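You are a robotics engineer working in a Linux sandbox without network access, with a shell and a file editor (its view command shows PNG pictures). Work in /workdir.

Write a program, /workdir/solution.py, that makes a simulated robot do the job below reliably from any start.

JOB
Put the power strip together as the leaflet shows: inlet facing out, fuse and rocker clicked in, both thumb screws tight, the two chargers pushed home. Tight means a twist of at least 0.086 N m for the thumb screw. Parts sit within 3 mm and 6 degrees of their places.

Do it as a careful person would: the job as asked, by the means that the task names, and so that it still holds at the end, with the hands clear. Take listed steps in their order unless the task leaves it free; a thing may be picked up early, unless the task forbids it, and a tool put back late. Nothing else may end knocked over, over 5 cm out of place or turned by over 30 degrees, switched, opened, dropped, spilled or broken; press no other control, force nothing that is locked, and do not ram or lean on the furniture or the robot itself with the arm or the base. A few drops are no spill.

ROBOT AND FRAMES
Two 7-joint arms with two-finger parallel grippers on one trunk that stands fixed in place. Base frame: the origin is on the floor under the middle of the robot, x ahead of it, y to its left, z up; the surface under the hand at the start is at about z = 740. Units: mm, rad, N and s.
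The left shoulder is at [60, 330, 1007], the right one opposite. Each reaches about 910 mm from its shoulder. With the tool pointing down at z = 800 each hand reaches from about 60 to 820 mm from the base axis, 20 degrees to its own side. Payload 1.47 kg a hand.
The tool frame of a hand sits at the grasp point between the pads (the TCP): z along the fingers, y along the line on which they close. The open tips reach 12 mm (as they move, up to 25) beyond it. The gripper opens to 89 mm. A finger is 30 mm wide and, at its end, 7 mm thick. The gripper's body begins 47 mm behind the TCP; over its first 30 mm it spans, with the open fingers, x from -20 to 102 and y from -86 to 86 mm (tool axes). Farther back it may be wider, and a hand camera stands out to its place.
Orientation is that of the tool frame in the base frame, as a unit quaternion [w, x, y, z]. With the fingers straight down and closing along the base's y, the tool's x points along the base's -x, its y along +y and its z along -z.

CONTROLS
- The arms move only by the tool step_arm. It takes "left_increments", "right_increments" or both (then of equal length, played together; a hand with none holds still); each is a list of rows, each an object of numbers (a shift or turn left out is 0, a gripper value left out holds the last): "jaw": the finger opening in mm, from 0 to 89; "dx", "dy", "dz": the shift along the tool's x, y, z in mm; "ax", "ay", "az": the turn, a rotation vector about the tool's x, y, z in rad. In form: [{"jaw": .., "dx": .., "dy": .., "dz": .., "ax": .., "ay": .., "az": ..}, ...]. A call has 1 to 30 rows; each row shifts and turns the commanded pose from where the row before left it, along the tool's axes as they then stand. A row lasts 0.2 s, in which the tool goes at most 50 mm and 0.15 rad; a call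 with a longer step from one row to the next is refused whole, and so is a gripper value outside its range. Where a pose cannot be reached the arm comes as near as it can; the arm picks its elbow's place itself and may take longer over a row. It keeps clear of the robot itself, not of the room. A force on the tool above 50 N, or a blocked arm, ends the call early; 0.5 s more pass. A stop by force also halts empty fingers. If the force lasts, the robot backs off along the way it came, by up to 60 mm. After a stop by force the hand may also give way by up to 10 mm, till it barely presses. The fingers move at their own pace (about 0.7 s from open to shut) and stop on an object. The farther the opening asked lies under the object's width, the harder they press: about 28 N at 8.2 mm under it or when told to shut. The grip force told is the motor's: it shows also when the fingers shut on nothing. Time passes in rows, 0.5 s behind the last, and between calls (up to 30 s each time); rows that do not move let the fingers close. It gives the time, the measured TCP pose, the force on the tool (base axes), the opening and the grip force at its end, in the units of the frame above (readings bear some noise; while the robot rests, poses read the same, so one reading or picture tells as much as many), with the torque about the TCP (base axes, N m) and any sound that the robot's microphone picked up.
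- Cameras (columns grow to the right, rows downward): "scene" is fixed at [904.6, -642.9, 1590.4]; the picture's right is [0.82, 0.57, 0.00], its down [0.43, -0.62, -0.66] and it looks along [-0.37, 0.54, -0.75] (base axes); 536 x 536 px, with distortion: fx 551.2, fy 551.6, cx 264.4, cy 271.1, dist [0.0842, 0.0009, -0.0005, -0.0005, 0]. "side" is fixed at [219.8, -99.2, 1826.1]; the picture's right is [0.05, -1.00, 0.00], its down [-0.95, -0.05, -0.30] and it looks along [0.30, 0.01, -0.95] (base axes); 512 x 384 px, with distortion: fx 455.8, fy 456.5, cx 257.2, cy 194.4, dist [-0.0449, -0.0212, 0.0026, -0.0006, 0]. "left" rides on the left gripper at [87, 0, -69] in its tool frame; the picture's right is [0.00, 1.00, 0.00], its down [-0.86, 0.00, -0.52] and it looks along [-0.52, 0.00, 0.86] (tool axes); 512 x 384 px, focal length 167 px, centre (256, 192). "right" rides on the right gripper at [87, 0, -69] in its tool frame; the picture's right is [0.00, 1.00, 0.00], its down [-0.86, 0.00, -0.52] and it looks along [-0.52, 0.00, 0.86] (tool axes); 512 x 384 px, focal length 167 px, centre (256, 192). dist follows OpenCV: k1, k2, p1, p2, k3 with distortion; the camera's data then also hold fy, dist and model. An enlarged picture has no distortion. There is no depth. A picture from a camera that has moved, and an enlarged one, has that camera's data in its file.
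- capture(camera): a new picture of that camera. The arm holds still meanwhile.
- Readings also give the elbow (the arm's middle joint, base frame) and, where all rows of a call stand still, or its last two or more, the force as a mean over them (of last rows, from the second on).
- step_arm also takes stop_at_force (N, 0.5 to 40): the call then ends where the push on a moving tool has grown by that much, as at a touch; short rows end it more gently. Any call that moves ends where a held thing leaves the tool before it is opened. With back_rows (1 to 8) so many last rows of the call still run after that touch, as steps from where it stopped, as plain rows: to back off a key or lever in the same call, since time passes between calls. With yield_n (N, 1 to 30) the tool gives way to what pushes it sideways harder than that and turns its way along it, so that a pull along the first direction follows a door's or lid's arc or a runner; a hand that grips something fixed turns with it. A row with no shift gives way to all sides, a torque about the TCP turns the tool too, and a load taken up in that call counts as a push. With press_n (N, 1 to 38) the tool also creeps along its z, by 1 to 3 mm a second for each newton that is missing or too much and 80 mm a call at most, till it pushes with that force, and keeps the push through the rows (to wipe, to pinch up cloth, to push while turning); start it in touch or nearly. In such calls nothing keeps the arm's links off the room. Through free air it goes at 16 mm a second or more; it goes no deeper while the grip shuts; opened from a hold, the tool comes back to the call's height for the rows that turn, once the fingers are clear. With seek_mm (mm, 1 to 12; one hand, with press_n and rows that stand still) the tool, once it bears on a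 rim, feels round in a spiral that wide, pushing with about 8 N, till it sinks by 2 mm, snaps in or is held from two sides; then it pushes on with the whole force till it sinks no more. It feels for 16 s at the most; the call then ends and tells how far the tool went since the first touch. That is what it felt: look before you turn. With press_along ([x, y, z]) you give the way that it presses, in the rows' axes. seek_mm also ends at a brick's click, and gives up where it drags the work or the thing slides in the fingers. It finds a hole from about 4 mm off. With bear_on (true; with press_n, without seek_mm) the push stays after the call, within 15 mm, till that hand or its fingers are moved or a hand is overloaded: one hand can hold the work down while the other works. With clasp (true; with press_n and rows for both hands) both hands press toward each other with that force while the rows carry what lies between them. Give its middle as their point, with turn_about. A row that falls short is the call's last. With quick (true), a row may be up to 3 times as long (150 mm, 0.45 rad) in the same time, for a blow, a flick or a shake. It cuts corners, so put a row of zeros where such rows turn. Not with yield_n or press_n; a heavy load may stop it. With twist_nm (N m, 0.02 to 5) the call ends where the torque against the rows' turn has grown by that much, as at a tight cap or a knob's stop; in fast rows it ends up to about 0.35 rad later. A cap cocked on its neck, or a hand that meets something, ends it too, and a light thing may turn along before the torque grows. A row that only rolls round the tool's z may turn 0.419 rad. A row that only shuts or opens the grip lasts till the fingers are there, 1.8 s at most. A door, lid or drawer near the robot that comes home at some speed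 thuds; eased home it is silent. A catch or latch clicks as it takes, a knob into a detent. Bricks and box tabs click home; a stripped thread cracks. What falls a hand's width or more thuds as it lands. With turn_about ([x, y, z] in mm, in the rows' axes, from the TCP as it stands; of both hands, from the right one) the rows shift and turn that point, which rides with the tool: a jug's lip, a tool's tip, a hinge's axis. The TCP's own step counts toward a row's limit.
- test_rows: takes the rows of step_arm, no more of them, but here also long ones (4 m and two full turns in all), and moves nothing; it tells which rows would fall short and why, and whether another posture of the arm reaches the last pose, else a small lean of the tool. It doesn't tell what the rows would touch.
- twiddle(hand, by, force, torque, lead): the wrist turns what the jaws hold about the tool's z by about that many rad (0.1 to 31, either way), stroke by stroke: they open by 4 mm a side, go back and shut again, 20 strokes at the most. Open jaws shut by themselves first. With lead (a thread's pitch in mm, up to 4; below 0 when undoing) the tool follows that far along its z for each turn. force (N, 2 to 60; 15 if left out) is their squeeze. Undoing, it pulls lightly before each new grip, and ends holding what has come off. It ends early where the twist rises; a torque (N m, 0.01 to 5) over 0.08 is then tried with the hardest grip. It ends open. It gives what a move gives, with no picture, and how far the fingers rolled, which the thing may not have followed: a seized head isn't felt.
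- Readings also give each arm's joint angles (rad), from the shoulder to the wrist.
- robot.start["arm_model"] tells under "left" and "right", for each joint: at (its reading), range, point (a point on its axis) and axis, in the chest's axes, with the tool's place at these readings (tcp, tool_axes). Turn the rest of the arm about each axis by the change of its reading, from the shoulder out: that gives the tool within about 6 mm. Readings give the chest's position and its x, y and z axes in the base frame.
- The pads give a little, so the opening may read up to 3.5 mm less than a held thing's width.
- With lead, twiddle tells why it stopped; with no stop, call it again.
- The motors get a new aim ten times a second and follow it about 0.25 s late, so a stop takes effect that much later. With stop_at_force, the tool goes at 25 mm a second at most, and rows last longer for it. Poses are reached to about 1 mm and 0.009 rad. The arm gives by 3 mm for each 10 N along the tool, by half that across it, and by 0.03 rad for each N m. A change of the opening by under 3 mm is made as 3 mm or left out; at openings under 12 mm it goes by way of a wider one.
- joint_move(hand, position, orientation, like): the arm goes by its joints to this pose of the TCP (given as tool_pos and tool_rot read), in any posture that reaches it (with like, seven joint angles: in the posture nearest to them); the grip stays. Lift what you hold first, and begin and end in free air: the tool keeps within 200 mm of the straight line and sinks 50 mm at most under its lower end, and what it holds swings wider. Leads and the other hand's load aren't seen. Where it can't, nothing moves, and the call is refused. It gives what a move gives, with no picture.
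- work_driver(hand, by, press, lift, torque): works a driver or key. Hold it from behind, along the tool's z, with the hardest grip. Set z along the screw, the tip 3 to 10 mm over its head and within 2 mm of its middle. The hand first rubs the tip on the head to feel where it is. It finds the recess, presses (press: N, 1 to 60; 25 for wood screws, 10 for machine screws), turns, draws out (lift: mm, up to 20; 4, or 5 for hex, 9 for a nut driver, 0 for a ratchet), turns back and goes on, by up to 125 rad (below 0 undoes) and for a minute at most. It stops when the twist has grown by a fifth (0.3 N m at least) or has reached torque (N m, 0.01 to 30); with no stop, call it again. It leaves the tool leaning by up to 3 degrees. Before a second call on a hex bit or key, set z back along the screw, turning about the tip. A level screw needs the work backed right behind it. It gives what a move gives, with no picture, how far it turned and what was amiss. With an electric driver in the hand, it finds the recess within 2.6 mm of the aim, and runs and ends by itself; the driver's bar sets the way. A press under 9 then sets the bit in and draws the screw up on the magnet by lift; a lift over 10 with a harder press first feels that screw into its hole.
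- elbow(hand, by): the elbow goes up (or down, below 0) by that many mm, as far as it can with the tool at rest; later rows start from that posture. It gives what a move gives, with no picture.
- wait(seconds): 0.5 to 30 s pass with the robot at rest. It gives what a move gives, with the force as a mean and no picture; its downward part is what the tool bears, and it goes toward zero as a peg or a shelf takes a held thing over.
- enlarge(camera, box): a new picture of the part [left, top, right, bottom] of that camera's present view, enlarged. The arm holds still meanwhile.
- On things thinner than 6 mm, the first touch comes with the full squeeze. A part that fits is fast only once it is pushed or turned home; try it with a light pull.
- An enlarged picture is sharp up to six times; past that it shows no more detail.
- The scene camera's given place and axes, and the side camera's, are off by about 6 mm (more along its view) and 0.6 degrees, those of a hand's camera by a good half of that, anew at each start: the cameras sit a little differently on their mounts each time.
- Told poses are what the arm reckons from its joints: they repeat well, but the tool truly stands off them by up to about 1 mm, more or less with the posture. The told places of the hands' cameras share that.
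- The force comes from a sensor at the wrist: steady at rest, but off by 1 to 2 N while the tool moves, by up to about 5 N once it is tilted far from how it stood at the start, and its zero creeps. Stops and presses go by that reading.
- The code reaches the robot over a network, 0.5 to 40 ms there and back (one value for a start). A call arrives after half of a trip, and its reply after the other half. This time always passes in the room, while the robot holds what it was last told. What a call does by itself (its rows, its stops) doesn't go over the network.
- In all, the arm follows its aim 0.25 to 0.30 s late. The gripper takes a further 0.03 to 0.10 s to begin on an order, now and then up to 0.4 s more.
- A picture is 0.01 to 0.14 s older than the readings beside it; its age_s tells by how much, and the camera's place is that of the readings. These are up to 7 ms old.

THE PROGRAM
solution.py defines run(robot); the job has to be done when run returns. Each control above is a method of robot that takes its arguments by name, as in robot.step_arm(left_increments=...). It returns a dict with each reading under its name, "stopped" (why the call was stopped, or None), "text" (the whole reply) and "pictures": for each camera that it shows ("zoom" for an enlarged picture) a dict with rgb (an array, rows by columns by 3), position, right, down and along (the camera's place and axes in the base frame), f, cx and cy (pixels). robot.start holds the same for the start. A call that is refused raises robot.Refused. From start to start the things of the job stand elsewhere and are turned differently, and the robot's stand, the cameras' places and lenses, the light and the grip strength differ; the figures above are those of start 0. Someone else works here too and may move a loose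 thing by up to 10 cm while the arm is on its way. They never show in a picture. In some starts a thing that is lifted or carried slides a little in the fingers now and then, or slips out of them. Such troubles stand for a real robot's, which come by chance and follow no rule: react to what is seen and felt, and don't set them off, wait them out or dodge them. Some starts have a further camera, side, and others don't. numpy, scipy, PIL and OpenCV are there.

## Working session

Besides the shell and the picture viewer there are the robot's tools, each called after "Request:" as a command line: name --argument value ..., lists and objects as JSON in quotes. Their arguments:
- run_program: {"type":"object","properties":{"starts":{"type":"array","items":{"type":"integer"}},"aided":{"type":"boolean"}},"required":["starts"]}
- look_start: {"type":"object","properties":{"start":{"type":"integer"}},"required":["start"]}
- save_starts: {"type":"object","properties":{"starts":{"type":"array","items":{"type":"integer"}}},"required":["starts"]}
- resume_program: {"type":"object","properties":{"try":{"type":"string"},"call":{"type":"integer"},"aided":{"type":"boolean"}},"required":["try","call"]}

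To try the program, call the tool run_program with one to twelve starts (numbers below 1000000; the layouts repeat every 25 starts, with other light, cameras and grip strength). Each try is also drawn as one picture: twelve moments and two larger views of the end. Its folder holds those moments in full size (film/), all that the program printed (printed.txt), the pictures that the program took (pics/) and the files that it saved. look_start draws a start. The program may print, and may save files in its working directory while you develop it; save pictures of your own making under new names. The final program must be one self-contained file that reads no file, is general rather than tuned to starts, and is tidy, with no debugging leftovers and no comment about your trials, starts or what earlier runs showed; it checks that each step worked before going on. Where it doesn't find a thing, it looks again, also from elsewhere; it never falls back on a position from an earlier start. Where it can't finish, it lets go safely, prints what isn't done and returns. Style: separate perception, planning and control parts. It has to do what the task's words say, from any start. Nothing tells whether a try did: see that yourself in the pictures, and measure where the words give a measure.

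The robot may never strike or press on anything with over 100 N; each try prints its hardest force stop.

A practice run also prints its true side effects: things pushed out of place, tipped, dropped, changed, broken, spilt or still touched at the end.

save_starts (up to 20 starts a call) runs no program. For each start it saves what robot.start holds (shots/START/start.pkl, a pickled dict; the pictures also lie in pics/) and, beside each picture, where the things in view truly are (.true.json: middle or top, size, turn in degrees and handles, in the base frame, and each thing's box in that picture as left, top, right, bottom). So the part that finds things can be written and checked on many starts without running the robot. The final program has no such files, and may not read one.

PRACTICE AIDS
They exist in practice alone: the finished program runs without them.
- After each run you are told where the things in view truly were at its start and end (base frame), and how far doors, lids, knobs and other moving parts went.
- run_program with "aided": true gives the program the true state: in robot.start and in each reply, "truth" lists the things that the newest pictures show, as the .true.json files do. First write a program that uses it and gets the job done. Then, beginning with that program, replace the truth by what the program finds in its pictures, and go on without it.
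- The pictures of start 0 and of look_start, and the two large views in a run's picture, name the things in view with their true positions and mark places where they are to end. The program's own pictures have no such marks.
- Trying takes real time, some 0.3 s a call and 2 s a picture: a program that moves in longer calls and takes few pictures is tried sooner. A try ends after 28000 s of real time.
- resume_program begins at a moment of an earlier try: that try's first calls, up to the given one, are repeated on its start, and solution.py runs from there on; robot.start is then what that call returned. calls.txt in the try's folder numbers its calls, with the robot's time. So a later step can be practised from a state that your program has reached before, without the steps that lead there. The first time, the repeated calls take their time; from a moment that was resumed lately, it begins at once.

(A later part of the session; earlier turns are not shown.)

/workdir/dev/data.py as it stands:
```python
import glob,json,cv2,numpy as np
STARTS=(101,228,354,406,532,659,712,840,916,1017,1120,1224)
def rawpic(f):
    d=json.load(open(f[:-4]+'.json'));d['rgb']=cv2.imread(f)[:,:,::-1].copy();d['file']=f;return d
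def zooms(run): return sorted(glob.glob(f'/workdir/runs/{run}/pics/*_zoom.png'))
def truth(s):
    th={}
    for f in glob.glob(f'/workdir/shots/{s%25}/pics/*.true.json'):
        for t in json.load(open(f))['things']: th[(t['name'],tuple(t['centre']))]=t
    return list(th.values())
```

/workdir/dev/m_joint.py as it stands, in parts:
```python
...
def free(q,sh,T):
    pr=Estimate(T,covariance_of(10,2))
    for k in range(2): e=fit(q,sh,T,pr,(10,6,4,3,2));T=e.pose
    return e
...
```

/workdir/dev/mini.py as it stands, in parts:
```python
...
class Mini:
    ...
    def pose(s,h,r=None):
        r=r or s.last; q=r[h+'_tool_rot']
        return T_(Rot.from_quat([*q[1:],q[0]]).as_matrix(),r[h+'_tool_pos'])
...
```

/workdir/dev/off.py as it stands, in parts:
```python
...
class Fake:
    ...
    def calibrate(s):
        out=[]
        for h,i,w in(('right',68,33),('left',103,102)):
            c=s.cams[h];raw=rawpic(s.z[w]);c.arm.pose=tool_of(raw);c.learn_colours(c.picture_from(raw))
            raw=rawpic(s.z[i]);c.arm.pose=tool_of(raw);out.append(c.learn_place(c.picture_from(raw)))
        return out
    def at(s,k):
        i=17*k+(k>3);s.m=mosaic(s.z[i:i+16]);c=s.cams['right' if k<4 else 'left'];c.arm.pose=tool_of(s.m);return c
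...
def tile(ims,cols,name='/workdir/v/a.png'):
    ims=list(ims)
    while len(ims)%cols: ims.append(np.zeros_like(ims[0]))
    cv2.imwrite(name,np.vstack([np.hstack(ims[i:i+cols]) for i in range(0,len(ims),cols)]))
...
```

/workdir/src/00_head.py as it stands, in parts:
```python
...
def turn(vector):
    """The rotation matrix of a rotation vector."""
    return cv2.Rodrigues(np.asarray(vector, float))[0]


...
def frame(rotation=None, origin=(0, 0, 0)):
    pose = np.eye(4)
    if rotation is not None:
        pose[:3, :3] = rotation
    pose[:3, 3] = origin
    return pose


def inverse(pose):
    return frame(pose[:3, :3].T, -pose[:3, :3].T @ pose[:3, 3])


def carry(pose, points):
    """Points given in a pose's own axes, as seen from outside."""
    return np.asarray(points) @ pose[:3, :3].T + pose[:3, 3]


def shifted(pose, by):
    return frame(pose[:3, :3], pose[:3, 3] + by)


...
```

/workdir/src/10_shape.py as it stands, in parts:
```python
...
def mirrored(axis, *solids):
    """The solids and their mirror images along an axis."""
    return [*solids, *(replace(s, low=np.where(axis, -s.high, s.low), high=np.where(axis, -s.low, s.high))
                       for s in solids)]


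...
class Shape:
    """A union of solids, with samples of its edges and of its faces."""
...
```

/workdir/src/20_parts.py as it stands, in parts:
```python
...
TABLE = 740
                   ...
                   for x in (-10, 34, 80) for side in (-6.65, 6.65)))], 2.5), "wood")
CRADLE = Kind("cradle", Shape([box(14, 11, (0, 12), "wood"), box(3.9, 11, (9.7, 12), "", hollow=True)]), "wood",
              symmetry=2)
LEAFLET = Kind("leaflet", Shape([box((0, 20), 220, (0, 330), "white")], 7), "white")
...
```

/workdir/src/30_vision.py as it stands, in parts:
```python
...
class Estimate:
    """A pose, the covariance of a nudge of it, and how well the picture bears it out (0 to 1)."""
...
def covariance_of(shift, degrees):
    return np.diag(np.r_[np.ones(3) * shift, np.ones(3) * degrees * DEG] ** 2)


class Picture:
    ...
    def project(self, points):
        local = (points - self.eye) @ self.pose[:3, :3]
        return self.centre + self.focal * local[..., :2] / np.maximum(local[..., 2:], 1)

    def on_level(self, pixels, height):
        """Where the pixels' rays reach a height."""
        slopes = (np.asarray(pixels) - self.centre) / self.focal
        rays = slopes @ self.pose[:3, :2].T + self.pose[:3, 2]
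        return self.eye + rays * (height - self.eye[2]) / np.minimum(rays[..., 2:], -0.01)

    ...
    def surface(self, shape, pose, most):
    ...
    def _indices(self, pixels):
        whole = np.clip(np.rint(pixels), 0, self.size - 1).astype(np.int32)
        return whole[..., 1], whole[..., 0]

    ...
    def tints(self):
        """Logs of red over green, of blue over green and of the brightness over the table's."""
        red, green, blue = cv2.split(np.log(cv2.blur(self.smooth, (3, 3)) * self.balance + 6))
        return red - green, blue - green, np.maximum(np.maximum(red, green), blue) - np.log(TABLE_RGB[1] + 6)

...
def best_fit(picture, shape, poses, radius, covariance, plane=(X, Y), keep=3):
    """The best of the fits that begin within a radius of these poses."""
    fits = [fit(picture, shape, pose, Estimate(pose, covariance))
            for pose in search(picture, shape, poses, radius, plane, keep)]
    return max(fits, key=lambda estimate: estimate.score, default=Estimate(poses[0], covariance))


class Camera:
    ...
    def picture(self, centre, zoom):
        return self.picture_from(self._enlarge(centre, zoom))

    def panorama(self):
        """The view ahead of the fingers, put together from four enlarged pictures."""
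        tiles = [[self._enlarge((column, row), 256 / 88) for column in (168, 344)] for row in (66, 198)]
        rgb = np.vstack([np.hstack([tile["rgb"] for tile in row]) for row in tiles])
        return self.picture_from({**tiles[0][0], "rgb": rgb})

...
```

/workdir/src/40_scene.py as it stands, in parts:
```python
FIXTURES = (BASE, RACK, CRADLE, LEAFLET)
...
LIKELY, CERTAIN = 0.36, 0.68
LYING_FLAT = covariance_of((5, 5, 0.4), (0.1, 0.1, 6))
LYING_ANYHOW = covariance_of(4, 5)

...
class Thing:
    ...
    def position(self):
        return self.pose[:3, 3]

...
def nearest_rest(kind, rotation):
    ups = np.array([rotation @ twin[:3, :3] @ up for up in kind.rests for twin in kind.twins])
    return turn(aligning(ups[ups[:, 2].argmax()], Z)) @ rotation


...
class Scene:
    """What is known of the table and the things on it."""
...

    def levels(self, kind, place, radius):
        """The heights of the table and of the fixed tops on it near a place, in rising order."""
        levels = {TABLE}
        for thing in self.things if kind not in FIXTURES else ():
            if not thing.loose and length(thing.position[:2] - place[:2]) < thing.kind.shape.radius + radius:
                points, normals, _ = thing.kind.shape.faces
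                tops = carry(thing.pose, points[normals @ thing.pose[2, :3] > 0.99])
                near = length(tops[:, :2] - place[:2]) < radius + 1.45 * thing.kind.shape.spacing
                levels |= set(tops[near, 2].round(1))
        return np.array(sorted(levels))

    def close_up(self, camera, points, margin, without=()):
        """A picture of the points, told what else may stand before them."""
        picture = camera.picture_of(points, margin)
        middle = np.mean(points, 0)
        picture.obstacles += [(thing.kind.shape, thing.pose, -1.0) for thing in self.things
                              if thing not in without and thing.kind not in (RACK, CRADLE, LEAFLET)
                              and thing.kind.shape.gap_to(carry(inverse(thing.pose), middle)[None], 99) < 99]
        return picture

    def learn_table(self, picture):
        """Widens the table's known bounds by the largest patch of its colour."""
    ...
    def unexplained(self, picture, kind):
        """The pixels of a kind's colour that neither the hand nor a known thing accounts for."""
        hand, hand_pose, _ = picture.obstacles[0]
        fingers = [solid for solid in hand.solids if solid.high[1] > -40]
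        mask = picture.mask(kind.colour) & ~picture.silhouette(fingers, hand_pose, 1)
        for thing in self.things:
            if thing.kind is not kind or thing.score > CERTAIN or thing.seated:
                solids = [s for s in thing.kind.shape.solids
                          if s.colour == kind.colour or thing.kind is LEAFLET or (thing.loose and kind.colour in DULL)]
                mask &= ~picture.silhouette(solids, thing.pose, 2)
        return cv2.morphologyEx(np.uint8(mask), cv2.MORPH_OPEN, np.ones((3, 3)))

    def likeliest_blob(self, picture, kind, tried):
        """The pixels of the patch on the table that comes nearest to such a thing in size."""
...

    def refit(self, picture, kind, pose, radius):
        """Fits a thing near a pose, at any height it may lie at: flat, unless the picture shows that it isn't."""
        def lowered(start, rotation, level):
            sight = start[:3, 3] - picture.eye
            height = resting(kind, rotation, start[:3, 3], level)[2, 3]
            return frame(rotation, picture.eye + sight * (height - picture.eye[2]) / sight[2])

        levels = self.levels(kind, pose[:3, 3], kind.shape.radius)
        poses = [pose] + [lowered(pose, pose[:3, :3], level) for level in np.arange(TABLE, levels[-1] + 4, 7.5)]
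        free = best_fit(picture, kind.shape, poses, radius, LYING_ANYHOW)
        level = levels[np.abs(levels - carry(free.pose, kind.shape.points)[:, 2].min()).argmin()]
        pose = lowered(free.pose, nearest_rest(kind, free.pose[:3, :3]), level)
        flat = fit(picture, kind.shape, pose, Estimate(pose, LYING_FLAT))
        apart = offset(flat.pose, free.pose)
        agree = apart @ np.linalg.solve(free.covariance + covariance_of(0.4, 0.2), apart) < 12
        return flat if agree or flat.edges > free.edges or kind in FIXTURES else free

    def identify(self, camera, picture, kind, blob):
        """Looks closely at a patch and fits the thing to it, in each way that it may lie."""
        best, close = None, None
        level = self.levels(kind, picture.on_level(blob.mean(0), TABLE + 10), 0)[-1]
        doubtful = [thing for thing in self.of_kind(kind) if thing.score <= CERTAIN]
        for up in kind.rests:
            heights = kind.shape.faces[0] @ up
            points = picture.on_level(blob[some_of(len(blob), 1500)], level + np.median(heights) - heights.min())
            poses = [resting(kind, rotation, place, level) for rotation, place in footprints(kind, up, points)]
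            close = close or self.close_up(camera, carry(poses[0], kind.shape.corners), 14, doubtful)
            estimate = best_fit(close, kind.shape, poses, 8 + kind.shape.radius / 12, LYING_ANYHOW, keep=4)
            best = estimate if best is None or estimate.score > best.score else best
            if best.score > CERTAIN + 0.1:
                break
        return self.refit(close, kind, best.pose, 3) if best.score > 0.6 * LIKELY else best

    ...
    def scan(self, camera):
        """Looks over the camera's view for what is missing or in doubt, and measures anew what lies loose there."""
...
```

```bash
cd /workdir && cat dev/mini.py exp/e3.py exp/e4.py mont.py; head -c 2600 summ.txt
```

```text
import pickle, time, numpy as np
VERB=False
from scipy.spatial.transform import Rotation as Rot
np.set_printoptions(precision=2,suppress=True,linewidth=200)
def T_(R=None,p=(0,0,0)):
    T=np.eye(4); T[:3,3]=p
    if R is not None: T[:3,:3]=R
    return T
def rv(v): return Rot.from_rotvec(v).as_matrix()
def Rz(d): return rv([0,0,np.radians(d)])
def Ry(d): return rv([0,np.radians(d),0])
def Rx(d): return rv([np.radians(d),0,0])
def down(p,yaw=180,pitch=0):
    # tool x heading yaw; pitch>0 moves the fingers toward tool +x
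    return T_(Rz(yaw)@np.diag([1.,-1,-1])@Ry(pitch),p)
class Mini:
    def __init__(s,robot):
        s.r=robot; s.last=robot.start; s.shots=[]
        s.cmd={h:s.pose(h) for h in('left','right')}
    def pose(s,h,r=None):
        r=r or s.last; q=r[h+'_tool_rot']
        return T_(Rot.from_quat([*q[1:],q[0]]).as_matrix(),r[h+'_tool_pos'])
    def rows(s,A,B,step=45,jaw=None,turn=.14):
        w=Rot.from_matrix(A[:3,:3].T@B[:3,:3]).as_rotvec(); d=B[:3,3]-A[:3,3]
        n=max(1,int(np.ceil(max(np.linalg.norm(d)/step,np.linalg.norm(w)/turn))))
        out=[];R=A[:3,:3]
        for i in range(n):
            t=R.T@d/n; row=dict(zip(('dx','dy','dz','ax','ay','az'),map(float,[*t,*(w/n)])))
            if jaw is not None: row['jaw']=jaw
            out.append(row); R=R@rv(w/n)
        return out
    def step(s,h,rows,**k):
        t=time.time(); t0=s.last['time_s']
        s.last=s.r.step_arm(**{h+'_increments':rows},**k)
        s.dt=(round(time.time()-t,2),round(s.last['time_s']-t0,2))
        return s.last
    def move(s,h,B,jaw=None,step=45,frm='cmd',**k):
        s.step(h,s.rows(s.cmd[h] if frm=='cmd' else s.pose(h),B,step,jaw),**k); s.cmd[h]=B.copy()
        s.report(h,B)
        if s.last['stopped']: s.cmd[h]=s.pose(h)
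    def report(s,h,B):
        P=s.pose(h)
        if VERB or s.last['stopped']: print(h,B[:3,3],'err',P[:3,3]-B[:3,3],np.degrees(Rot.from_matrix(P[:3,:3]@B[:3,:3].T).as_rotvec()),'q',np.array(s.last[h+'_joint angles']),'F',s.last[h+'_contact_force'],'w',s.last[h+'_grip_width'],s.dt,s.last['stopped'])
    def jmove(s,h,B,like=None):
        q=Rot.from_matrix(B[:3,:3]).as_quat(); t=time.time(); t0=s.last['time_s']
        k={} if like is None else dict(like=list(map(float,like)))
        try: s.last=s.r.joint_move(hand=h,position=list(map(float,B[:3,3])),orientation=[float(q[3]),*map(float,q[:3])],**k)
        except s.r.Refused as e: print('REFUSED',e); return False
        s.dt=(round(time.time()-t,2),round(s.last['time_s']-t0,2))
        s.cmd[h]=B.copy(); s.report(h,B); return True
    def look(s,h,pt,zoom,tag=''):
        P=s.pose(h); l=P[:3,:3].T@(np.array(pt)-P[:3,3])-[87,0,-69]
        z=l@[-.517,0,.856]; u=256+167.4*l[1]/z; v=192+167.4*(l@[-.856,0,-.517])/z
        a,b=256/zoom,192/zoom; u=np.clip(u,a,512-a); v=np.clip(v,b,384-b); t=time.time()
        r=s.r.enlarge(camera=h,box=[float(u-a),float(v-b),float(u+a),float(v+b)])
        p=dict(r['pictures']['zoom']); p.update(tag=tag,hand=h,tool=P,jaw=s.last[h+'_grip_width'],q=s.last[h+'_joint angles'],other=s.pose('left' if h=='right' else 'right'),ojaw=s.last[('left' if h=='right' else 'right')+'_grip_width'])
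        s.shots.append(p); print('  shot',len(s.shots)-1,tag,p['f'],round(time.time()-t,2)); return r
    def save(s): pickle.dump(s.shots,open('shots.pkl','wb'))
def viewpose(target,dist,yaw,pitch=0,off=15):
    # tool pose such that target lies 'off' degrees above the camera axis (toward the picture's top)
    T=down([0,0,0],yaw,pitch); a=np.radians(31.1-off)
    l=np.array([87,0,-69])+dist*np.array([-np.sin(a),0,np.cos(a)])
    T[:3,3]=np.array(target)-T[:3,:3]@l
    return T
UPPER=np.array([52.5,0,293.]);FORE=np.array([-77.5,0,342.5]);HAND=np.array([-76.,0,246.8])
LIM=np.array([[-3.054,3.054],[-2.024,2.059],[-3.054,3.054],[-.052,3.159],[-3.054,3.054],[-1.658,3.106],[-3.054,3.054]])
def rz(a):
    a=np.asarray(a,float);c,s=np.cos(a),np.sin(a);o=np.zeros_like(a)
    return np.stack([c,-s,o,s,c,o,o,o,o+1],-1).reshape(a.shape+(3,3))
def ry(a):
    a=np.asarray(a,float);c,s=np.cos(a),np.sin(a);o=np.zeros_like(a)
    return np.stack([c,o,s,o,o+1,o,-s,o,c],-1).reshape(a.shape+(3,3))
def SG(h): return np.array([-1,1,-1,1,-1,1,-1.]) if h=='left' else np.ones(7)
def SH(h): return np.array([60,330 if h=='left' else -330,1007.])
def fk(h,q):
    q=np.array(q)*SG(h);R=rz(q[0])@ry(q[1])@rz(q[2]);E=SH(h)+R@UPPER;R=R@ry(q[3]);W=E+R@FORE;R=R@rz(q[4])@ry(q[5])
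    return T_(R@rz(q[6]+np.pi),W+R@HAND)
def ik(h,T):
    q7=np.tile(np.linspace(-2.9,2.9,233),2);sg=np.repeat([1,-1],233)
    R6=T[:3,:3]@rz(-q7-np.pi);w=T[:3,3]-R6@HAND-SH(h);d=np.linalg.norm(w,axis=1);w=w/d[:,None]
    la,lb=np.linalg.norm(UPPER),np.linalg.norm(FORE);c=(d*d-la*la-lb*lb)/(2*la*lb);ok=abs(c)<1
    q4=np.arccos(np.clip(c,-1,1))+.3998;l=UPPER+ry(q4)@FORE;al=np.arctan2(l[:,0],l[:,2]);be=q4-al
    y6=R6[:,:,1];k=(y6*w).sum(1);e1=y6-k[:,None]*w;n=np.linalg.norm(e1,axis=1);e1/=n[:,None];e2=np.cross(w,e1)
    cs=-k/np.tan(be)/n;ok&=abs(cs)<1;cs=np.clip(cs,-1,1);x=cs[:,None]*e1+(sg*np.sqrt(1-cs*cs))[:,None]*e2
    R3=np.stack([x,np.cross(w,x),w],-1)@ry(-al);M=np.swapaxes(R3@ry(q4),1,2)@R6
    q5=np.arctan2(-M[:,0,1],M[:,1,1]);q6=np.arctan2(-M[:,2,0],M[:,2,2])
    s=np.where(R3[:,2,0]<0,1,-1);q2=s*np.arccos(np.clip(R3[:,2,2],-1,1));q1=np.arctan2(s*R3[:,1,2],s*R3[:,0,2]);q3=np.arctan2(s*R3[:,2,1],-s*R3[:,2,0])
    side=np.cross([0,0,1],w);side/=np.linalg.norm(side,axis=1)[:,None];sw=np.arctan2(-(x*side).sum(1),-(x*np.cross(w,side)).sum(1))
    Q=np.stack([q1,q2,q3,q4,q5,q6,q7],1)*SG(h);ok&=((Q>LIM[:,0]+.1)&(Q<LIM[:,1]-.1)).all(1)
    cost=sw**2+.15*q5**2+3*np.maximum(0,.4-abs(q6))**2+1e9*~ok;i=cost.argmin()
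    return Q[i] if ok[i] else None
def go(m,h,T):
    q=ik(h,T)
    if q is None: print('no ik',T[:3,3]);return False
    return m.jmove(h,T,q)
def run(robot):
    m=Mini(robot)
    def campose(c,yaw,pitch):
        T=down([0,0,0],yaw,pitch);T[:3,3]=np.array(c)-T[:3,:3]@[87,0,-69];return T
    go(m,'left',down([250,450,1050],20))
    for h,ps in (('right',[(480,-60),(750,-60),(750,-420),(480,-420)]),('left',[(480,300),(750,300)])):
        for x,y in ps:
            go(m,h,campose([x,y,1110],0,10))
            for v in range(4):
                for u in range(4):
                    robot.enlarge(camera=h,box=[88+u*84,v*63,88+u*84+85.33,v*63+64])
            robot.enlarge(camera=h,box=[88,0,424,252])
        robot.enlarge(camera=h,box=[154,170,358,323])
        if h=='right': go(m,h,down([250,-450,1050],-20))
def run(robot):
    m=Mini(robot)
    go(m,'right',viewpose([430,-20,900],260,0,10,20))
    for roll in(0,90,180):
        T=T_(np.array([[0,0,1],[-1,0,0],[0,-1,0.]]).T@Rz(-roll),[430,-40,900])
        if not go(m,'left',T): continue
        for jaw in((89,60,30,0) if roll!=0 else (89,)):
            m.step('left',[dict(jaw=jaw)]*2)
            m.look('right',[430,60,900],2.4,f'wide {roll} {jaw}')
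            m.look('right',[430,-20,900],6,f'tip {roll} {jaw}')
    go(m,'left',down([400,350,1000],0,0))
    go(m,'right',down([600,-450,830],0,20))
    for jaw in(89,60,40,20,0):
        m.step('right',[dict(jaw=jaw)]*2)
        for box in([154,170,358,323],[170,200,256,264.5],[256,200,342,264.5],[213,200,299,264.5]):
            p=dict(robot.enlarge(camera='right',box=box)['pictures']['zoom']);p.update(hand='right',jaw=m.last['right_grip_width'],tool=m.pose('right'));m.shots.append(p)
    m.save()
import sys,cv2,numpy as np
# mont.py out cols scale files...
out,cols,sc=sys.argv[1],int(sys.argv[2]),float(sys.argv[3])
ims=[cv2.imread(f) for f in sys.argv[4:]]
h=max(i.shape[0] for i in ims);w=max(i.shape[1] for i in ims)
L=[]
for f,i in zip(sys.argv[4:],ims):
    c=np.zeros((h,w,3),np.uint8);c[:i.shape[0],:i.shape[1]]=i
    c=cv2.resize(c,None,fx=sc,fy=sc,interpolation=cv2.INTER_CUBIC if sc>1 else cv2.INTER_AREA)
    cv2.putText(c,f.split('/')[-1][:-4],(3,12),0,0.4,(0,255,255),1)
    L.append(c)
while len(L)%cols:L.append(np.zeros_like(L[0]))
cv2.imwrite(out,np.vstack([np.hstack(L[i:i+cols]) for i in range(0,len(L),cols)]))
== 0 ['scene', 'right', 'left', 'side'] [ 904.6 -642.9 1590.4] (536, 536, 3) [409.8, 215.1, 1045.6] [545.4, -288.8, 999.1] [0.0, 0.1, 1006.7] 167.4 (384, 512, 3)
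   brass contact rail [642, 316, 758] [186, 7, 20] 81 0 [748, 768]
   brass contact rail [711, 143, 750] [186, 7, 20] 90 0 [740, 760]
   cartridge fuse [426, -68, 743] [6, 32, 6] -92 0 [740, 746]
   copper earth bar [568, 260, 757] [186, 6, 19] -77 0 [748, 767]
   green charger [821, 206, 758] [36, 36, 64] -108 100 [735, 782]
   mains inlet [462, -21, 752] [24, 26, 25] -15 0 [740, 765]
   red rocker [482, -145, 748] [18, 26, 16] -1 0 [740, 756]
   socket cup [448, -328, 758] [42, 44, 36] -173 0 [740, 776]
   socket cup [453, -236, 758] [42, 44, 36] -161 0 [740, 776]
   socket cup [459, -522, 758] [42, 44, 36] -75 0 [740, 776]
   socket cup [604, -400, 758] [42, 44, 36] -47 0 [740, 776]
   strip cover [697, -137, 756] [320, 58, 33] -86 0 [740, 773]
   switch block [437, 102, 759] [22, 30, 38] -133 0 [740, 778]
   thumb screw [431, -156, 749] [18, 18, 24] 62 90 [740, 758]
   thumb screw [748, 146, 749] [18, 18, 24] -166 90 [740, 758]
   yellow charger [467, 40, 758] [36, 36, 64] -10 100 [735, 782]
== 1 ['scene', 'right', 'left', 'side'] [ 421.5  899.4 1649.7] (536, 536, 3) [356.1, 163.0, 1090.1] [439.4, -217.3, 997.5] [0.0, 0.0, 1006.9] 167.4 (384, 512, 3)
   brass contact rail [763, 190, 758] [186, 7, 20] -90 0 [748, 768]
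   brass contact rail [791, 61, 750] [186, 7, 20] 3 0 [740, 760]
   cartridge fuse [581, -198, 743] [6, 32, 6] -81 0 [740, 746]
   copper earth bar [682, 200, 757] [186, 6, 19] -84 0 [748, 767]
   green charger [855, 166, 758] [36, 36, 64] 53 100 [735, 782]
   mains inlet [558, 79, 752] [24, 26, 25] 98 0 [740, 765]
   red rocker [557, -240, 748] [18, 26, 16] -129 0 [740, 756]
   socket cup [592, -525, 758] [42, 44, 36] 27 0 [740, 776]
   socket cup [623, -449, 758] [42, 44, 36] 104 0 [740, 776]
   socket cup [693, -546, 758] [42, 44, 36] 160 0 [740, 776]
   socket cup [745, -458, 758] [42, 44, 36] -77 0 [740, 776]
   strip cover [818, -175, 756] [320, 58, 33] -104 0 [740, 773]
   switch block [619, -157, 759] [22, 30, 38] 83 0 [740, 778]
   thumb screw [529, 191, 749] [18, 18, 24] 64 90 [740, 758]
   thumb screw [620, -49, 749] [18, 18, 24] -83 90 [740, 758]
   yellow charger [607, 12, 758] [36, 36, 64] -155 90 [735, 780]
== 2 ['scene', 'right', 'left', 'side'] [ 868.9  727.1 1467. ] (536, 536, 3) [407.5, 219.2, 1094.1] [432.9, -165.1, 995.2] [0.1, -0.0, 1007.0] 167.4 (384, 512, 3)
   brass contact rail [731, 284, 758] [186, 7, 20] 87 0 [748, 768]
   brass contact rail [815, 278
```

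View /workdir/start0/pics/000_scene.png

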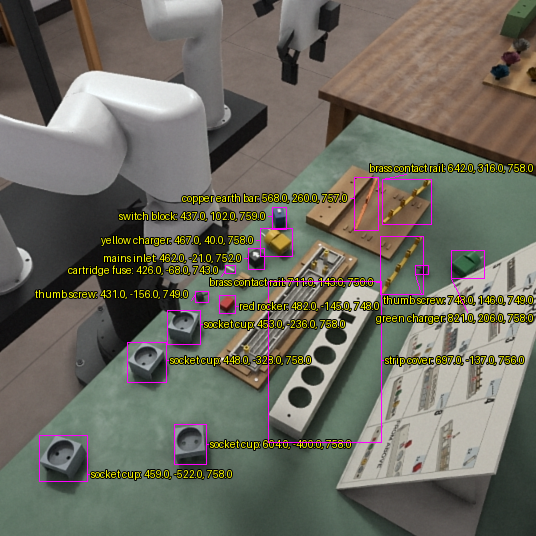

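View /workdir/v/scan406.png

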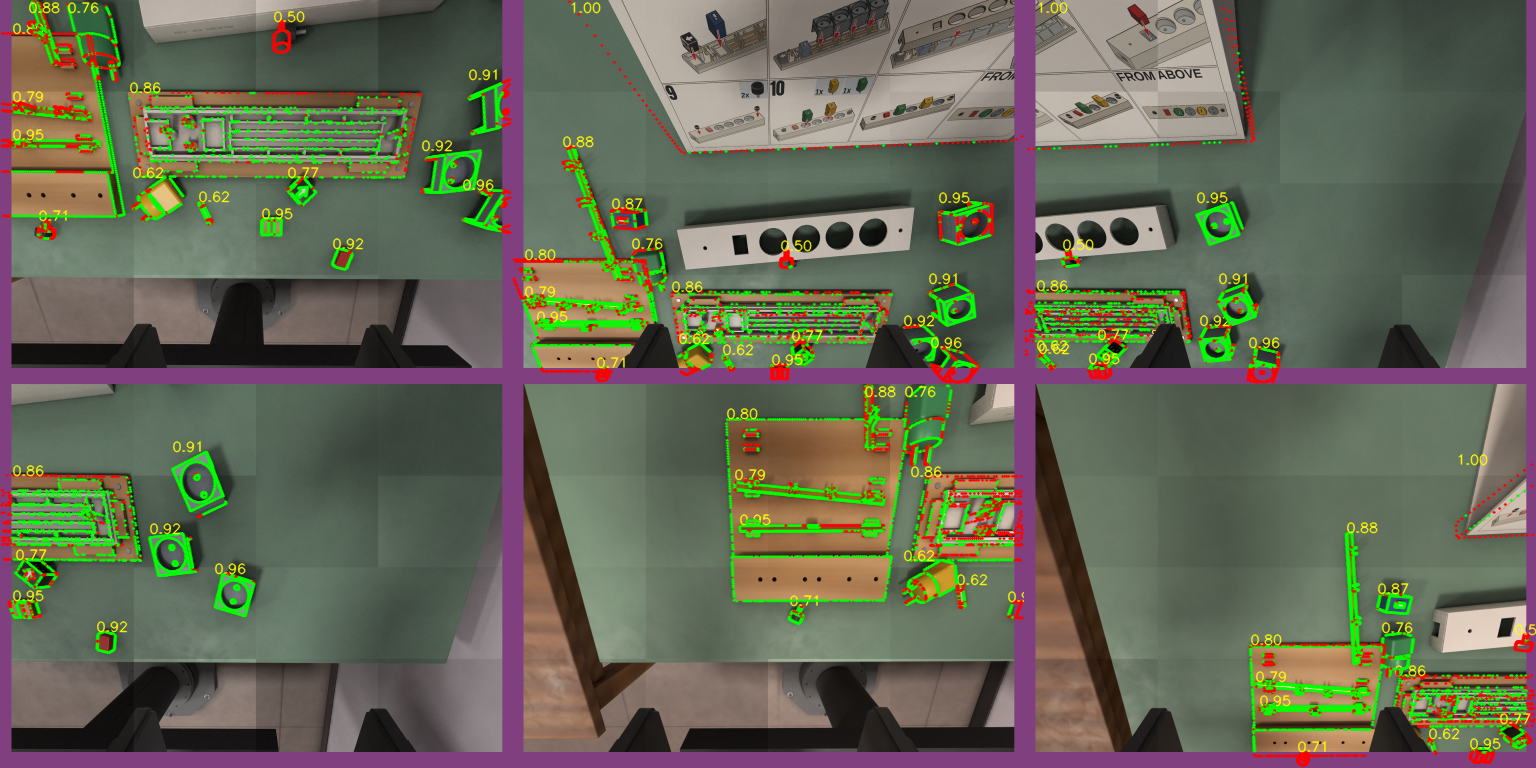

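```bash
cd /workdir && ls v d1 d2 runs; cat shots/0/pics/000_scene.true.json | head -c 2500
```

```text
d1:
0.png
1.png
10.png
11.png
12.png
13.png
14.png
15.png
16.png
17.png
18.png
19.png
2.png
20.png
21.png
22.png
23.png
24.png
25.png
26.png
27.png
28.png
29.png
3.png
30.png
31.png
32.png
33.png
34.png
35.png
36.png
37.png
38.png
39.png
4.png
40.png
41.png
42.png
43.png
44.png
45.png
46.png
47.png
48.png
49.png
5.png
50.png
51.png
52.png
53.png
54.png
55.png
56.png
57.png
58.png
59.png
6.png
7.png
8.png
9.png
base.pkl
base2.pkl
joint.pkl
mounts.pkl
shots.pkl

d2:
0.png
1.png
10.png
11.png
12.png
13.png
14.png
15.png
16.png
17.png
18.png
19.png
2.png
20.png
21.png
22.png
23.png
24.png
25.png
26.png
27.png
28.png
29.png
3.png
30.png
31.png
32.png
33.png
34.png
35.png
36.png
37.png
4.png
5.png
6.png
7.png
8.png
9.png
scene101.pkl
scene1017.pkl
scene1120.pkl
scene1224.pkl
scene228.pkl
scene354.pkl
scene406.pkl
scene532.pkl
scene659.pkl
scene712.pkl
scene840.pkl
scene916.pkl
shots.pkl

runs:
003_start0
004_start0
005_start0
006_start101
006_start1017
006_start1120
006_start1224
006_start228
006_start354
006_start406
006_start532
006_start659
006_start712
006_start840
006_start916
007_start0

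v:
a.png
b.png
c.png
scan101.png
scan1017.png
scan1120.png
scan1224.png
scan228.png
scan354.png
scan406.png
scan532.png
scan659.png
scan712.png
scan840.png
scan916.png
side0.png
side1.png
side2.png
{"time_s": 0.0, "things": [{"name": "copper earth bar", "centre": [568.0, 260.0, 757.0], "size": [186.0, 6.0, 19.0], "yaw": -77.0, "tilt": 0, "foot_top_z": [748.0, 767.0], "box": [354, 177, 378, 230]}, {"name": "brass contact rail", "centre": [642.0, 316.0, 758.0], "size": [186.0, 7.0, 20.0], "yaw": 81.0, "tilt": 0, "foot_top_z": [748.0, 768.0], "box": [382, 179, 431, 224]}, {"name": "brass contact rail", "centre": [711.0, 143.0, 750.0], "size": [186.0, 7.0, 20.0], "yaw": 90.0, "tilt": 0, "foot_top_z": [740.0, 760.0], "box": [380, 236, 423, 294]}, {"name": "mains inlet", "centre": [462.0, -21.0, 752.0], "size": [24.0, 26.0, 25.0], "yaw": -15.0, "tilt": 0, "foot_top_z": [740.0, 765.0], "box": [248, 248, 264, 269]}, {"name": "switch block", "centre": [437.0, 102.0, 759.0], "size": [22.0, 30.0, 38.0], "yaw": -133.0, "tilt": 0, "foot_top_z": [740.0, 778.0], "box": [272, 207, 286, 229]}, {"name": "socket cup", "centre": [448.0, -328.0, 758.0], "size": [42.0, 44.0, 36.0], "yaw": -173.0, "tilt": 0, "foot_top_z": [740.0, 776.0], "box": [127, 342, 166, 382]}, {"name": "socket cup", "centre": [453.0, -236.0, 758.0], "size": [42.0, 44.0, 36.0], "yaw": -161.0, "tilt": 0, "foot_top_z": [740.0, 776.0], "box": [167, 310, 200, 344]}, {"name": "socket cup", "centre": [459.0, -522.0, 758.0], "size": [42.0, 44.0, 36.0], "yaw": -75.0, "tilt": 0, "foot_top_z": [740.0, 776.0], "box": [39, 435, 87, 481]}, {"name": "socket cup", "centre": [604.0, -400.0, 758.0], "size": [42.0, 44.0, 36.0], "yaw": -47.0, "tilt": 0, "foot_top_z": [740.0, 776.0], "box": [174, 424, 206, 464]}, {"name": "strip cover", "centre":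 [697.0, -137.0, 756.0], "size": [320.0, 58.0, 33.0], "yaw": -86.0, "tilt": 0, "foot_top_z": [740.0, 773.0], "box": [268, 281, 381, 442]}, {"name": "cartridge fuse", "centre": [426.0, -68.0, 743.0], "size": [6.0, 32.0, 6.0], "yaw": -92.0, "tilt": 0, "foot_top_z": [740.0, 746.0], "box": [225, 265, 235, 273]}, {"name": "red rocker", "centre": [482.0, -145.0, 748.0], "size": [18.0, 26.0, 16.0], "yaw": -1.0, "tilt": 0, "foot_top_z": [740.0, 756.0], "box": [219, 295, 235, 313]}, {"name": "thumb screw", "centre": [748.0, 146.0, 749.0], "size": [18.0, 18.0, 24.0], "yaw": -166.0, "tilt": 90, "foot_top_z": [740.0, 758.0], "box": [415, 265, 428, 274]}, {"name": "thumb screw", "centre": [431.0, -156.0, 749.0], "size": [18.0, 18.0, 24.0], "yaw": 62.0, "tilt": 90, "foot_top_z": [740.0, 758.0], "box": [195, 291, 208, 302]}, {"name": "green charger", "centre": [821.0, 206.0, 758.0], "size": [3
```

```bash
cd /workdir && export OMP_NUM_THREADS=1 && cat > /tmp/a.py <<'E'
exec(open('/workdir/dev/off.py').read())
ims=[]
for st in (406,916):
    F=Fake(st);F.calibrate();sc=Scene()
    c=F.at(0);sc.scan(c)
    c=F.at(1);p=c.panorama();sc.learn_table(p)
    t=[t for t in truth(st) if t['name']=='strip cover'][0]
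    T=frame(turn(t['yaw']*DEG*Z),t['centre'])
    P,col=p.surface(COVER.shape,T,300);r,cc=p._indices(p.project(P))
    print(st,[np.percentile(a[r,cc],(10,50,90)) for a in (p.tints[0]+p.tints[1],p.tints[0]-p.tints[1],p.tints[2])])
    m=sc.unexplained(p,COVER);tried=np.zeros(m.shape,bool)
    im=p.rgb[:,:,::-1].copy();im[m>0]=(0,255,255)
    for i in range(4):
        b=sc.likeliest_blob(p,COVER,tried)
        if b is None: break
        e=sc.identify(c,p,COVER,b);print(len(b),b.mean(0),e.edges,e.colour,e.seen,e.pose[:3,3]);tried[b[:,1],b[:,0]]=1
    ims.append(cv2.resize(im,None,fx=.6,fy=.6))
tile(ims,2)
E
python3 /tmp/a.py
```

```text
406 [array([-0.11, -0.1 , -0.09]), array([0.12, 0.12, 0.13]), array([0.32, 0.55, 0.58])]
24255 [401.93  27.96] 0.2828173 0.7075471698113207 0.9095816464237517 [895.14 -23.89 752.98]
916 [array([-0.12, -0.12, -0.11]), array([0.11, 0.12, 0.12]), array([0.36, 0.58, 0.68])]
```

View /workdir/v/a.png

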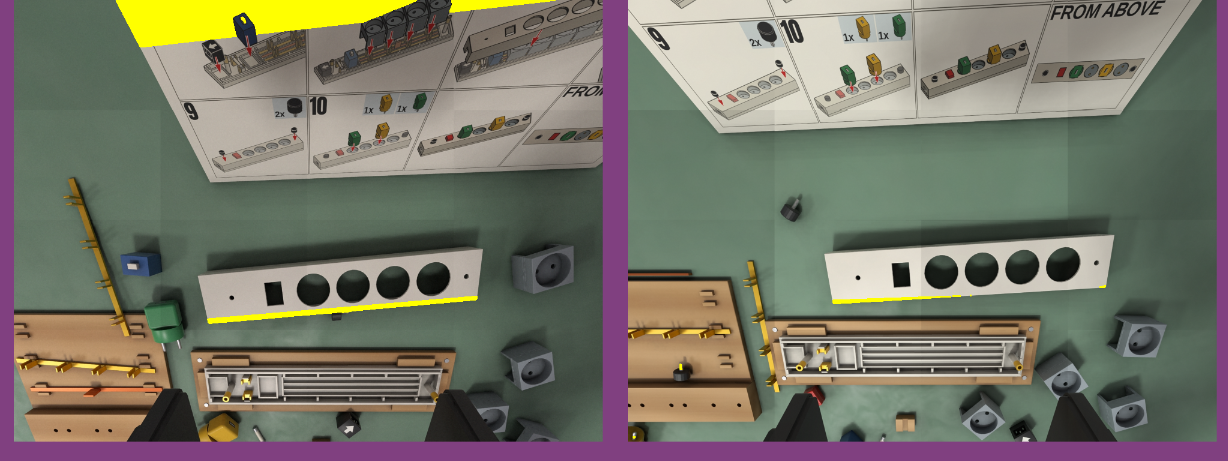

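```bash
cd /workdir && export OMP_NUM_THREADS=1 && python3 - <<'E'
import re
p='src/40_scene.py';s=open(p).read()
s=s.replace('''        for thing in self.things:
            if thing.kind is not kind or thing.score > CERTAIN or thing.seated:
                solids''','''        for thing in self.things:
            doubtful = thing.kind is kind and thing.score <= CERTAIN and not thing.seated
            if not doubtful and (thing.kind, kind) != (LEAFLET, COVER):
                solids''')
s=s.replace('''        return flat if agree or flat.edges > free.edges or kind in FIXTURES else free
''','''        if agree or flat.edges > free.edges - 1.5 / kind.shape.radius or kind in FIXTURES:
            return flat
        return free if foot > TABLE else replace(free, pose=lowered(free.pose, free.pose[:3, :3], TABLE))
''')
s=s.replace('''        level = levels[np.abs(levels - carry(free.pose, kind.shape.points)[:, 2].min()).argmin()]
        pose = lowered(free.pose, nearest_rest(kind, free.pose[:3, :3]), level)
''','''        foot = carry(free.pose, kind.shape.points)[:, 2].min()
        pose = lowered(free.pose, nearest_rest(kind, free.pose[:3, :3]), levels[np.abs(levels - foot).argmin()])
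''')
open(p,'w').write(s)
E
(python3 dev/t_scan.py 101 228 354 406 532 659 > /tmp/s1.txt 2>&1 &) ; python3 dev/t_scan.py 712 840 916 1017 1120 1224 > /tmp/s2.txt 2>&1; sleep 8; cat /tmp/s1.txt /tmp/s2.txt
```

```text
712 34s 141 [('base', 636.0, -177.0, -90, 0.73), ('leaflet', 878.0, -132.0, 2, 1.0)] ['earth bar [-3.02 -1.45 -5.53] yaw -1 tilt -4 s 0.57']
840 26s 120 [('base', 684.0, -130.0, -90, 0.78), ('leaflet', 918.0, -136.0, -3, 1.0)] ['thumb screw [-1.16 -2.3  -0.74] yaw 0 tilt -0 s 0.43']
916 48s 126 [('base', 582.0, -29.0, -90, 0.8), ('leaflet', 844.0, -48.0, 2, 1.0)] ['thumb screw [-4.32  0.08 -8.04] yaw 0 tilt 0 s 0.50']
1017 39s 117 [('base', 534.0, -178.0, -90, 0.86), ('leaflet', 736.0, -176.0, 2, 1.0)] []
1120 37s 121 [('base', 584.0, -179.0, -90, 0.76), ('leaflet', 816.0, -58.0, 0, 1.0)] ['rail [-2.69 -0.81 -5.03] yaw 0 tilt 3 s 0.79', 'thumb screw [-0.89 -0.08 -0.31] yaw 0 tilt -4 s 0.71']
1224 30s 124 [('base', 583.0, -78.0, -90, 0.77), ('leaflet', 784.0, -198.0, 8, 1.0)] ['rail [-0.79 -1.99 -3.17] yaw -0 tilt 3 s 0.87']
```

```bash
cd /workdir && sleep 10; cat /tmp/s1.txt; grep -A16 '^== 16 ' summ.txt | cut -c1-90; grep -A16 '^== 12 ' summ.txt | grep -E 'bar|rail'; grep -A16 '^== 20 ' summ.txt | grep -E 'bar|rail|charger'; grep cover summ.txt | awk '{print $3,$4,$9}' | tr '\n' ';'
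```

```text
101 20s 104 [('base', 685.0, -130.0, -90, 0.82), ('leaflet', 936.0, -196.0, -1, 1.0)] []
228 34s 125 [('base', 436.0, -79.0, -90, 0.81), ('leaflet', 640.0, -40.0, 0, 1.0)] []
354 48s 144 [('base', 634.0, -128.0, -90, 0.68), ('leaflet', 884.0, -210.0, 0, 1.0)] []
406 60s 132 [('base', 533.0, -80.0, -90, 0.86), ('leaflet', 792.0, -162.0, 2, 1.0)] []
532 35s 119 [('base', 684.0, 19.0, -90, 0.78), ('leaflet', 934.0, -24.0, -3, 1.0)] ['rail [ 0.67 -1.11 -7.98] yaw 0 tilt 0 s 0.86']
659 29s 124 [('base', 685.0, -30.0, -90, 0.78), ('leaflet', 910.0, -14.0, -12, 1.0)] ['thumb screw [-0.24 -1.01 -8.14] yaw 0 tilt -0 s 0.58']
== 16 ['scene', 'right', 'left', 'side'] [-112.6 1234.9 1883.5] (536, 536, 3) [431.6, 167.
   brass contact rail [615, 156, 750] [186, 7, 20] -180 0 [740, 760]
   brass contact rail [619, 290, 758] [186, 7, 20] -90 0 [748, 768]
   cartridge fuse [428, 10, 743] [6, 32, 6] -110 0 [740, 746]
   copper earth bar [701, 327, 743] [186, 6, 19] 90 96 [738, 747]
   green charger [548, 452, 758] [36, 36, 64] -93 100 [735, 782]
   mains inlet [454, -207, 752] [24, 26, 25] -143 0 [740, 765]
   red rocker [517, 101, 748] [18, 26, 16] -65 0 [740, 756]
   socket cup [493, -140, 758] [42, 44, 36] 46 0 [740, 776]
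   socket cup [504, -339, 758] [42, 44, 36] 21 0 [740, 776]
   socket cup [554, -244, 758] [42, 44, 36] 129 0 [740, 776]
   socket cup [615, -329, 758] [42, 44, 36] -91 0 [740, 776]
   strip cover [700, -107, 756] [320, 58, 33] -87 0 [740, 773]
   switch block [435, 54, 759] [22, 30, 38] -53 0 [740, 778]
   thumb screw [565, 272, 757] [18, 18, 24] -11 90 [748, 766]
   thumb screw [767, 92, 749] [18, 18, 24] -40 90 [740, 758]
   yellow charger [446, 388, 758] [36, 36, 64] 148 100 [735, 782]
   brass contact rail [652, 192, 758] [186, 7, 20] 85 0 [748, 768]
   brass contact rail [745, 232, 750] [186, 7, 20] -65 0 [740, 760]
   copper earth bar [609, 280, 755] [186, 6, 19] 91 4 [740, 771]
   brass contact rail [619, 140, 758] [186, 7, 20] -90 0 [748, 768]
   brass contact rail [759, 101, 750] [186, 7, 20] 76 0 [740, 760]
   copper earth bar [575, 140, 757] [186, 6, 19] -90 0 [748, 767]
   green charger [660, 153, 766] [36, 36, 64] -117 90 [748, 785]
   yellow charger [436, 168, 758] [36, 36, 64] 96 100 [735, 782]
[697, -137, -86;[818, -175, -104;[751, -23, 93;[548, -140, -85;[776, -236, -89;[727, -153, -95;[676, -95, -85;[838, -48, -88;[635, -177, -97;[810, -28, -87;[624, -45, 87;[683, -145, -96;[774, -268, -74;[731, -84, -90;[640, -137, -95;[841, -21, 92;[700, -107, -87;[634, -194, -98;[698, -97, -92;[740, -152, -91;[738, -259, -90;[733, -76, -84;[669, -130, -91;[713, -204, -96;[706, -101, -90;
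```

```bash
cd /workdir && export OMP_NUM_THREADS=1 && python3 - <<'E'
p='src/40_scene.py';s=open(p).read()
a=s.index('    def levels(');b=s.index('    def close_up(')
s=s[:a]+'''    def ground(self, points):
        """The height of the table, or of what is fixed on it, under each point. Rims don't count."""
        heights = np.full(len(points), float(TABLE))
        for thing in self.things:
            if not thing.loose and thing.kind is not LEAFLET:
                shape, local = thing.kind.shape, carry(inverse(thing.pose), points)
                over = (np.abs(local[:, None, :2] - shape.middles[:, :2]) < shape.halves[:, :2] - 3).all(2)
                tops = thing.position[2] + shape.middles[:, 2] + shape.halves[:, 2]
                heights = np.maximum(heights, (over * tops).max(1))
        return heights

'''+s[b:]
a=s.index('    def refit(');b=s.index('    def identify(')
s=s[:a]+'''    def refit(self, picture, kind, pose, radius):
        """Fits a thing near a pose, on whatever lies under it: flat, unless the picture shows that it isn't."""
        def grounded(place, rotation):
            slope, result = (picture.eye - place) / (picture.eye[2] - place[2]), frame(rotation, place)
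            for _ in range(1 if kind in FIXTURES else 3):
                points = carry(result, kind.shape.points)
                below = TABLE if result[2, 3] == place[2] else self.ground(points)
                result = shifted(result, (below - points[:, 2]).max() * slope)
            return result

        free = best_fit(picture, kind.shape, [pose, grounded(pose[:3, 3], pose[:3, :3])], radius, LYING_ANYHOW)
        place, rotation = free.pose[:3, 3], free.pose[:3, :3]
        flat, leaning = (fit(picture, kind.shape, start, Estimate(start, covariance)) for start, covariance in (
            (grounded(place, nearest_rest(kind, rotation)), LYING_FLAT), (grounded(place, rotation), LEANING)))
        favour = 0.03 + 1.5 / kind.shape.radius + (kind in FIXTURES)
        return max((flat, 1.3), (leaning, 0.8), (free, 0), key=lambda item: item[0].edges + item[1] * favour)[0]

'''+s[b:]
s=s.replace('''            for _ in range(1 if kind in FIXTURES else 3):
                points = carry(result, kind.shape.points)
                below = TABLE if result[2, 3] == place[2] else self.ground(points)
                result = shifted(result, (below - points[:, 2]).max() * slope)
''','''            for stage in range(1 if kind in FIXTURES else 3):
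                points = carry(result, kind.shape.points)
                result = shifted(result, ((self.ground(points) if stage else TABLE) - points[:, 2]).max() * slope)
''')
s=s.replace("level = self.levels(kind, picture.on_level(blob.mean(0), TABLE + 10), 0)[-1]","level = TABLE if kind in FIXTURES else self.ground(picture.on_level([blob.mean(0)], TABLE + 10))[0]")
s=s.replace("LYING_ANYHOW = cov","LEANING = covariance_of((4, 4, 0.4), 3)\nLYING_ANYHOW = cov")
open(p,'w').write(s)
p='src/20_parts.py';s=open(p).read()
s=s.replace('''Shape([box(14, 11, (0, 12), "wood"), box(3.9, 11, (9.7, 12), "", hollow=True)]), "wood",
              symmetry=2)''','''Shape([box(14, 11, (0, 9.7), "wood"), *mirrored(X, box((3.9, 14), 11, (9.7, 12), "wood"))]),
              "wood", symmetry=2)''')
open(p,'w').write(s)
E
(python3 dev/t_scan.py 101 228 354 406 532 659 > /tmp/s1.txt 2>&1 &) ; python3 dev/t_scan.py 712 840 916 1017 1120 1224 > /tmp/s2.txt 2>&1; sleep 25; cat /tmp/s1.txt /tmp/s2.txt | sed 's/\[(.*)\]//'
```

```text
101 27s 104  []
228 41s 125  []
354 45s 144  []
406 39s 135  ['thumb screw [-117.92 -102.14    3.29] yaw 0 tilt 3 s 0.40']
532 27s 119  ['rail [ 0.51 -4.5  -0.15] yaw 0 tilt 5 s 0.82']
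659 28s 124  []
712 43s 140  []
840 33s 121  ['thumb screw [-1.16 -2.29 -0.73] yaw 0 tilt -0 s 0.43']
916 40s 126  []
1017 22s 116  []
1120 27s 122  []
1224 31s 124  []
```

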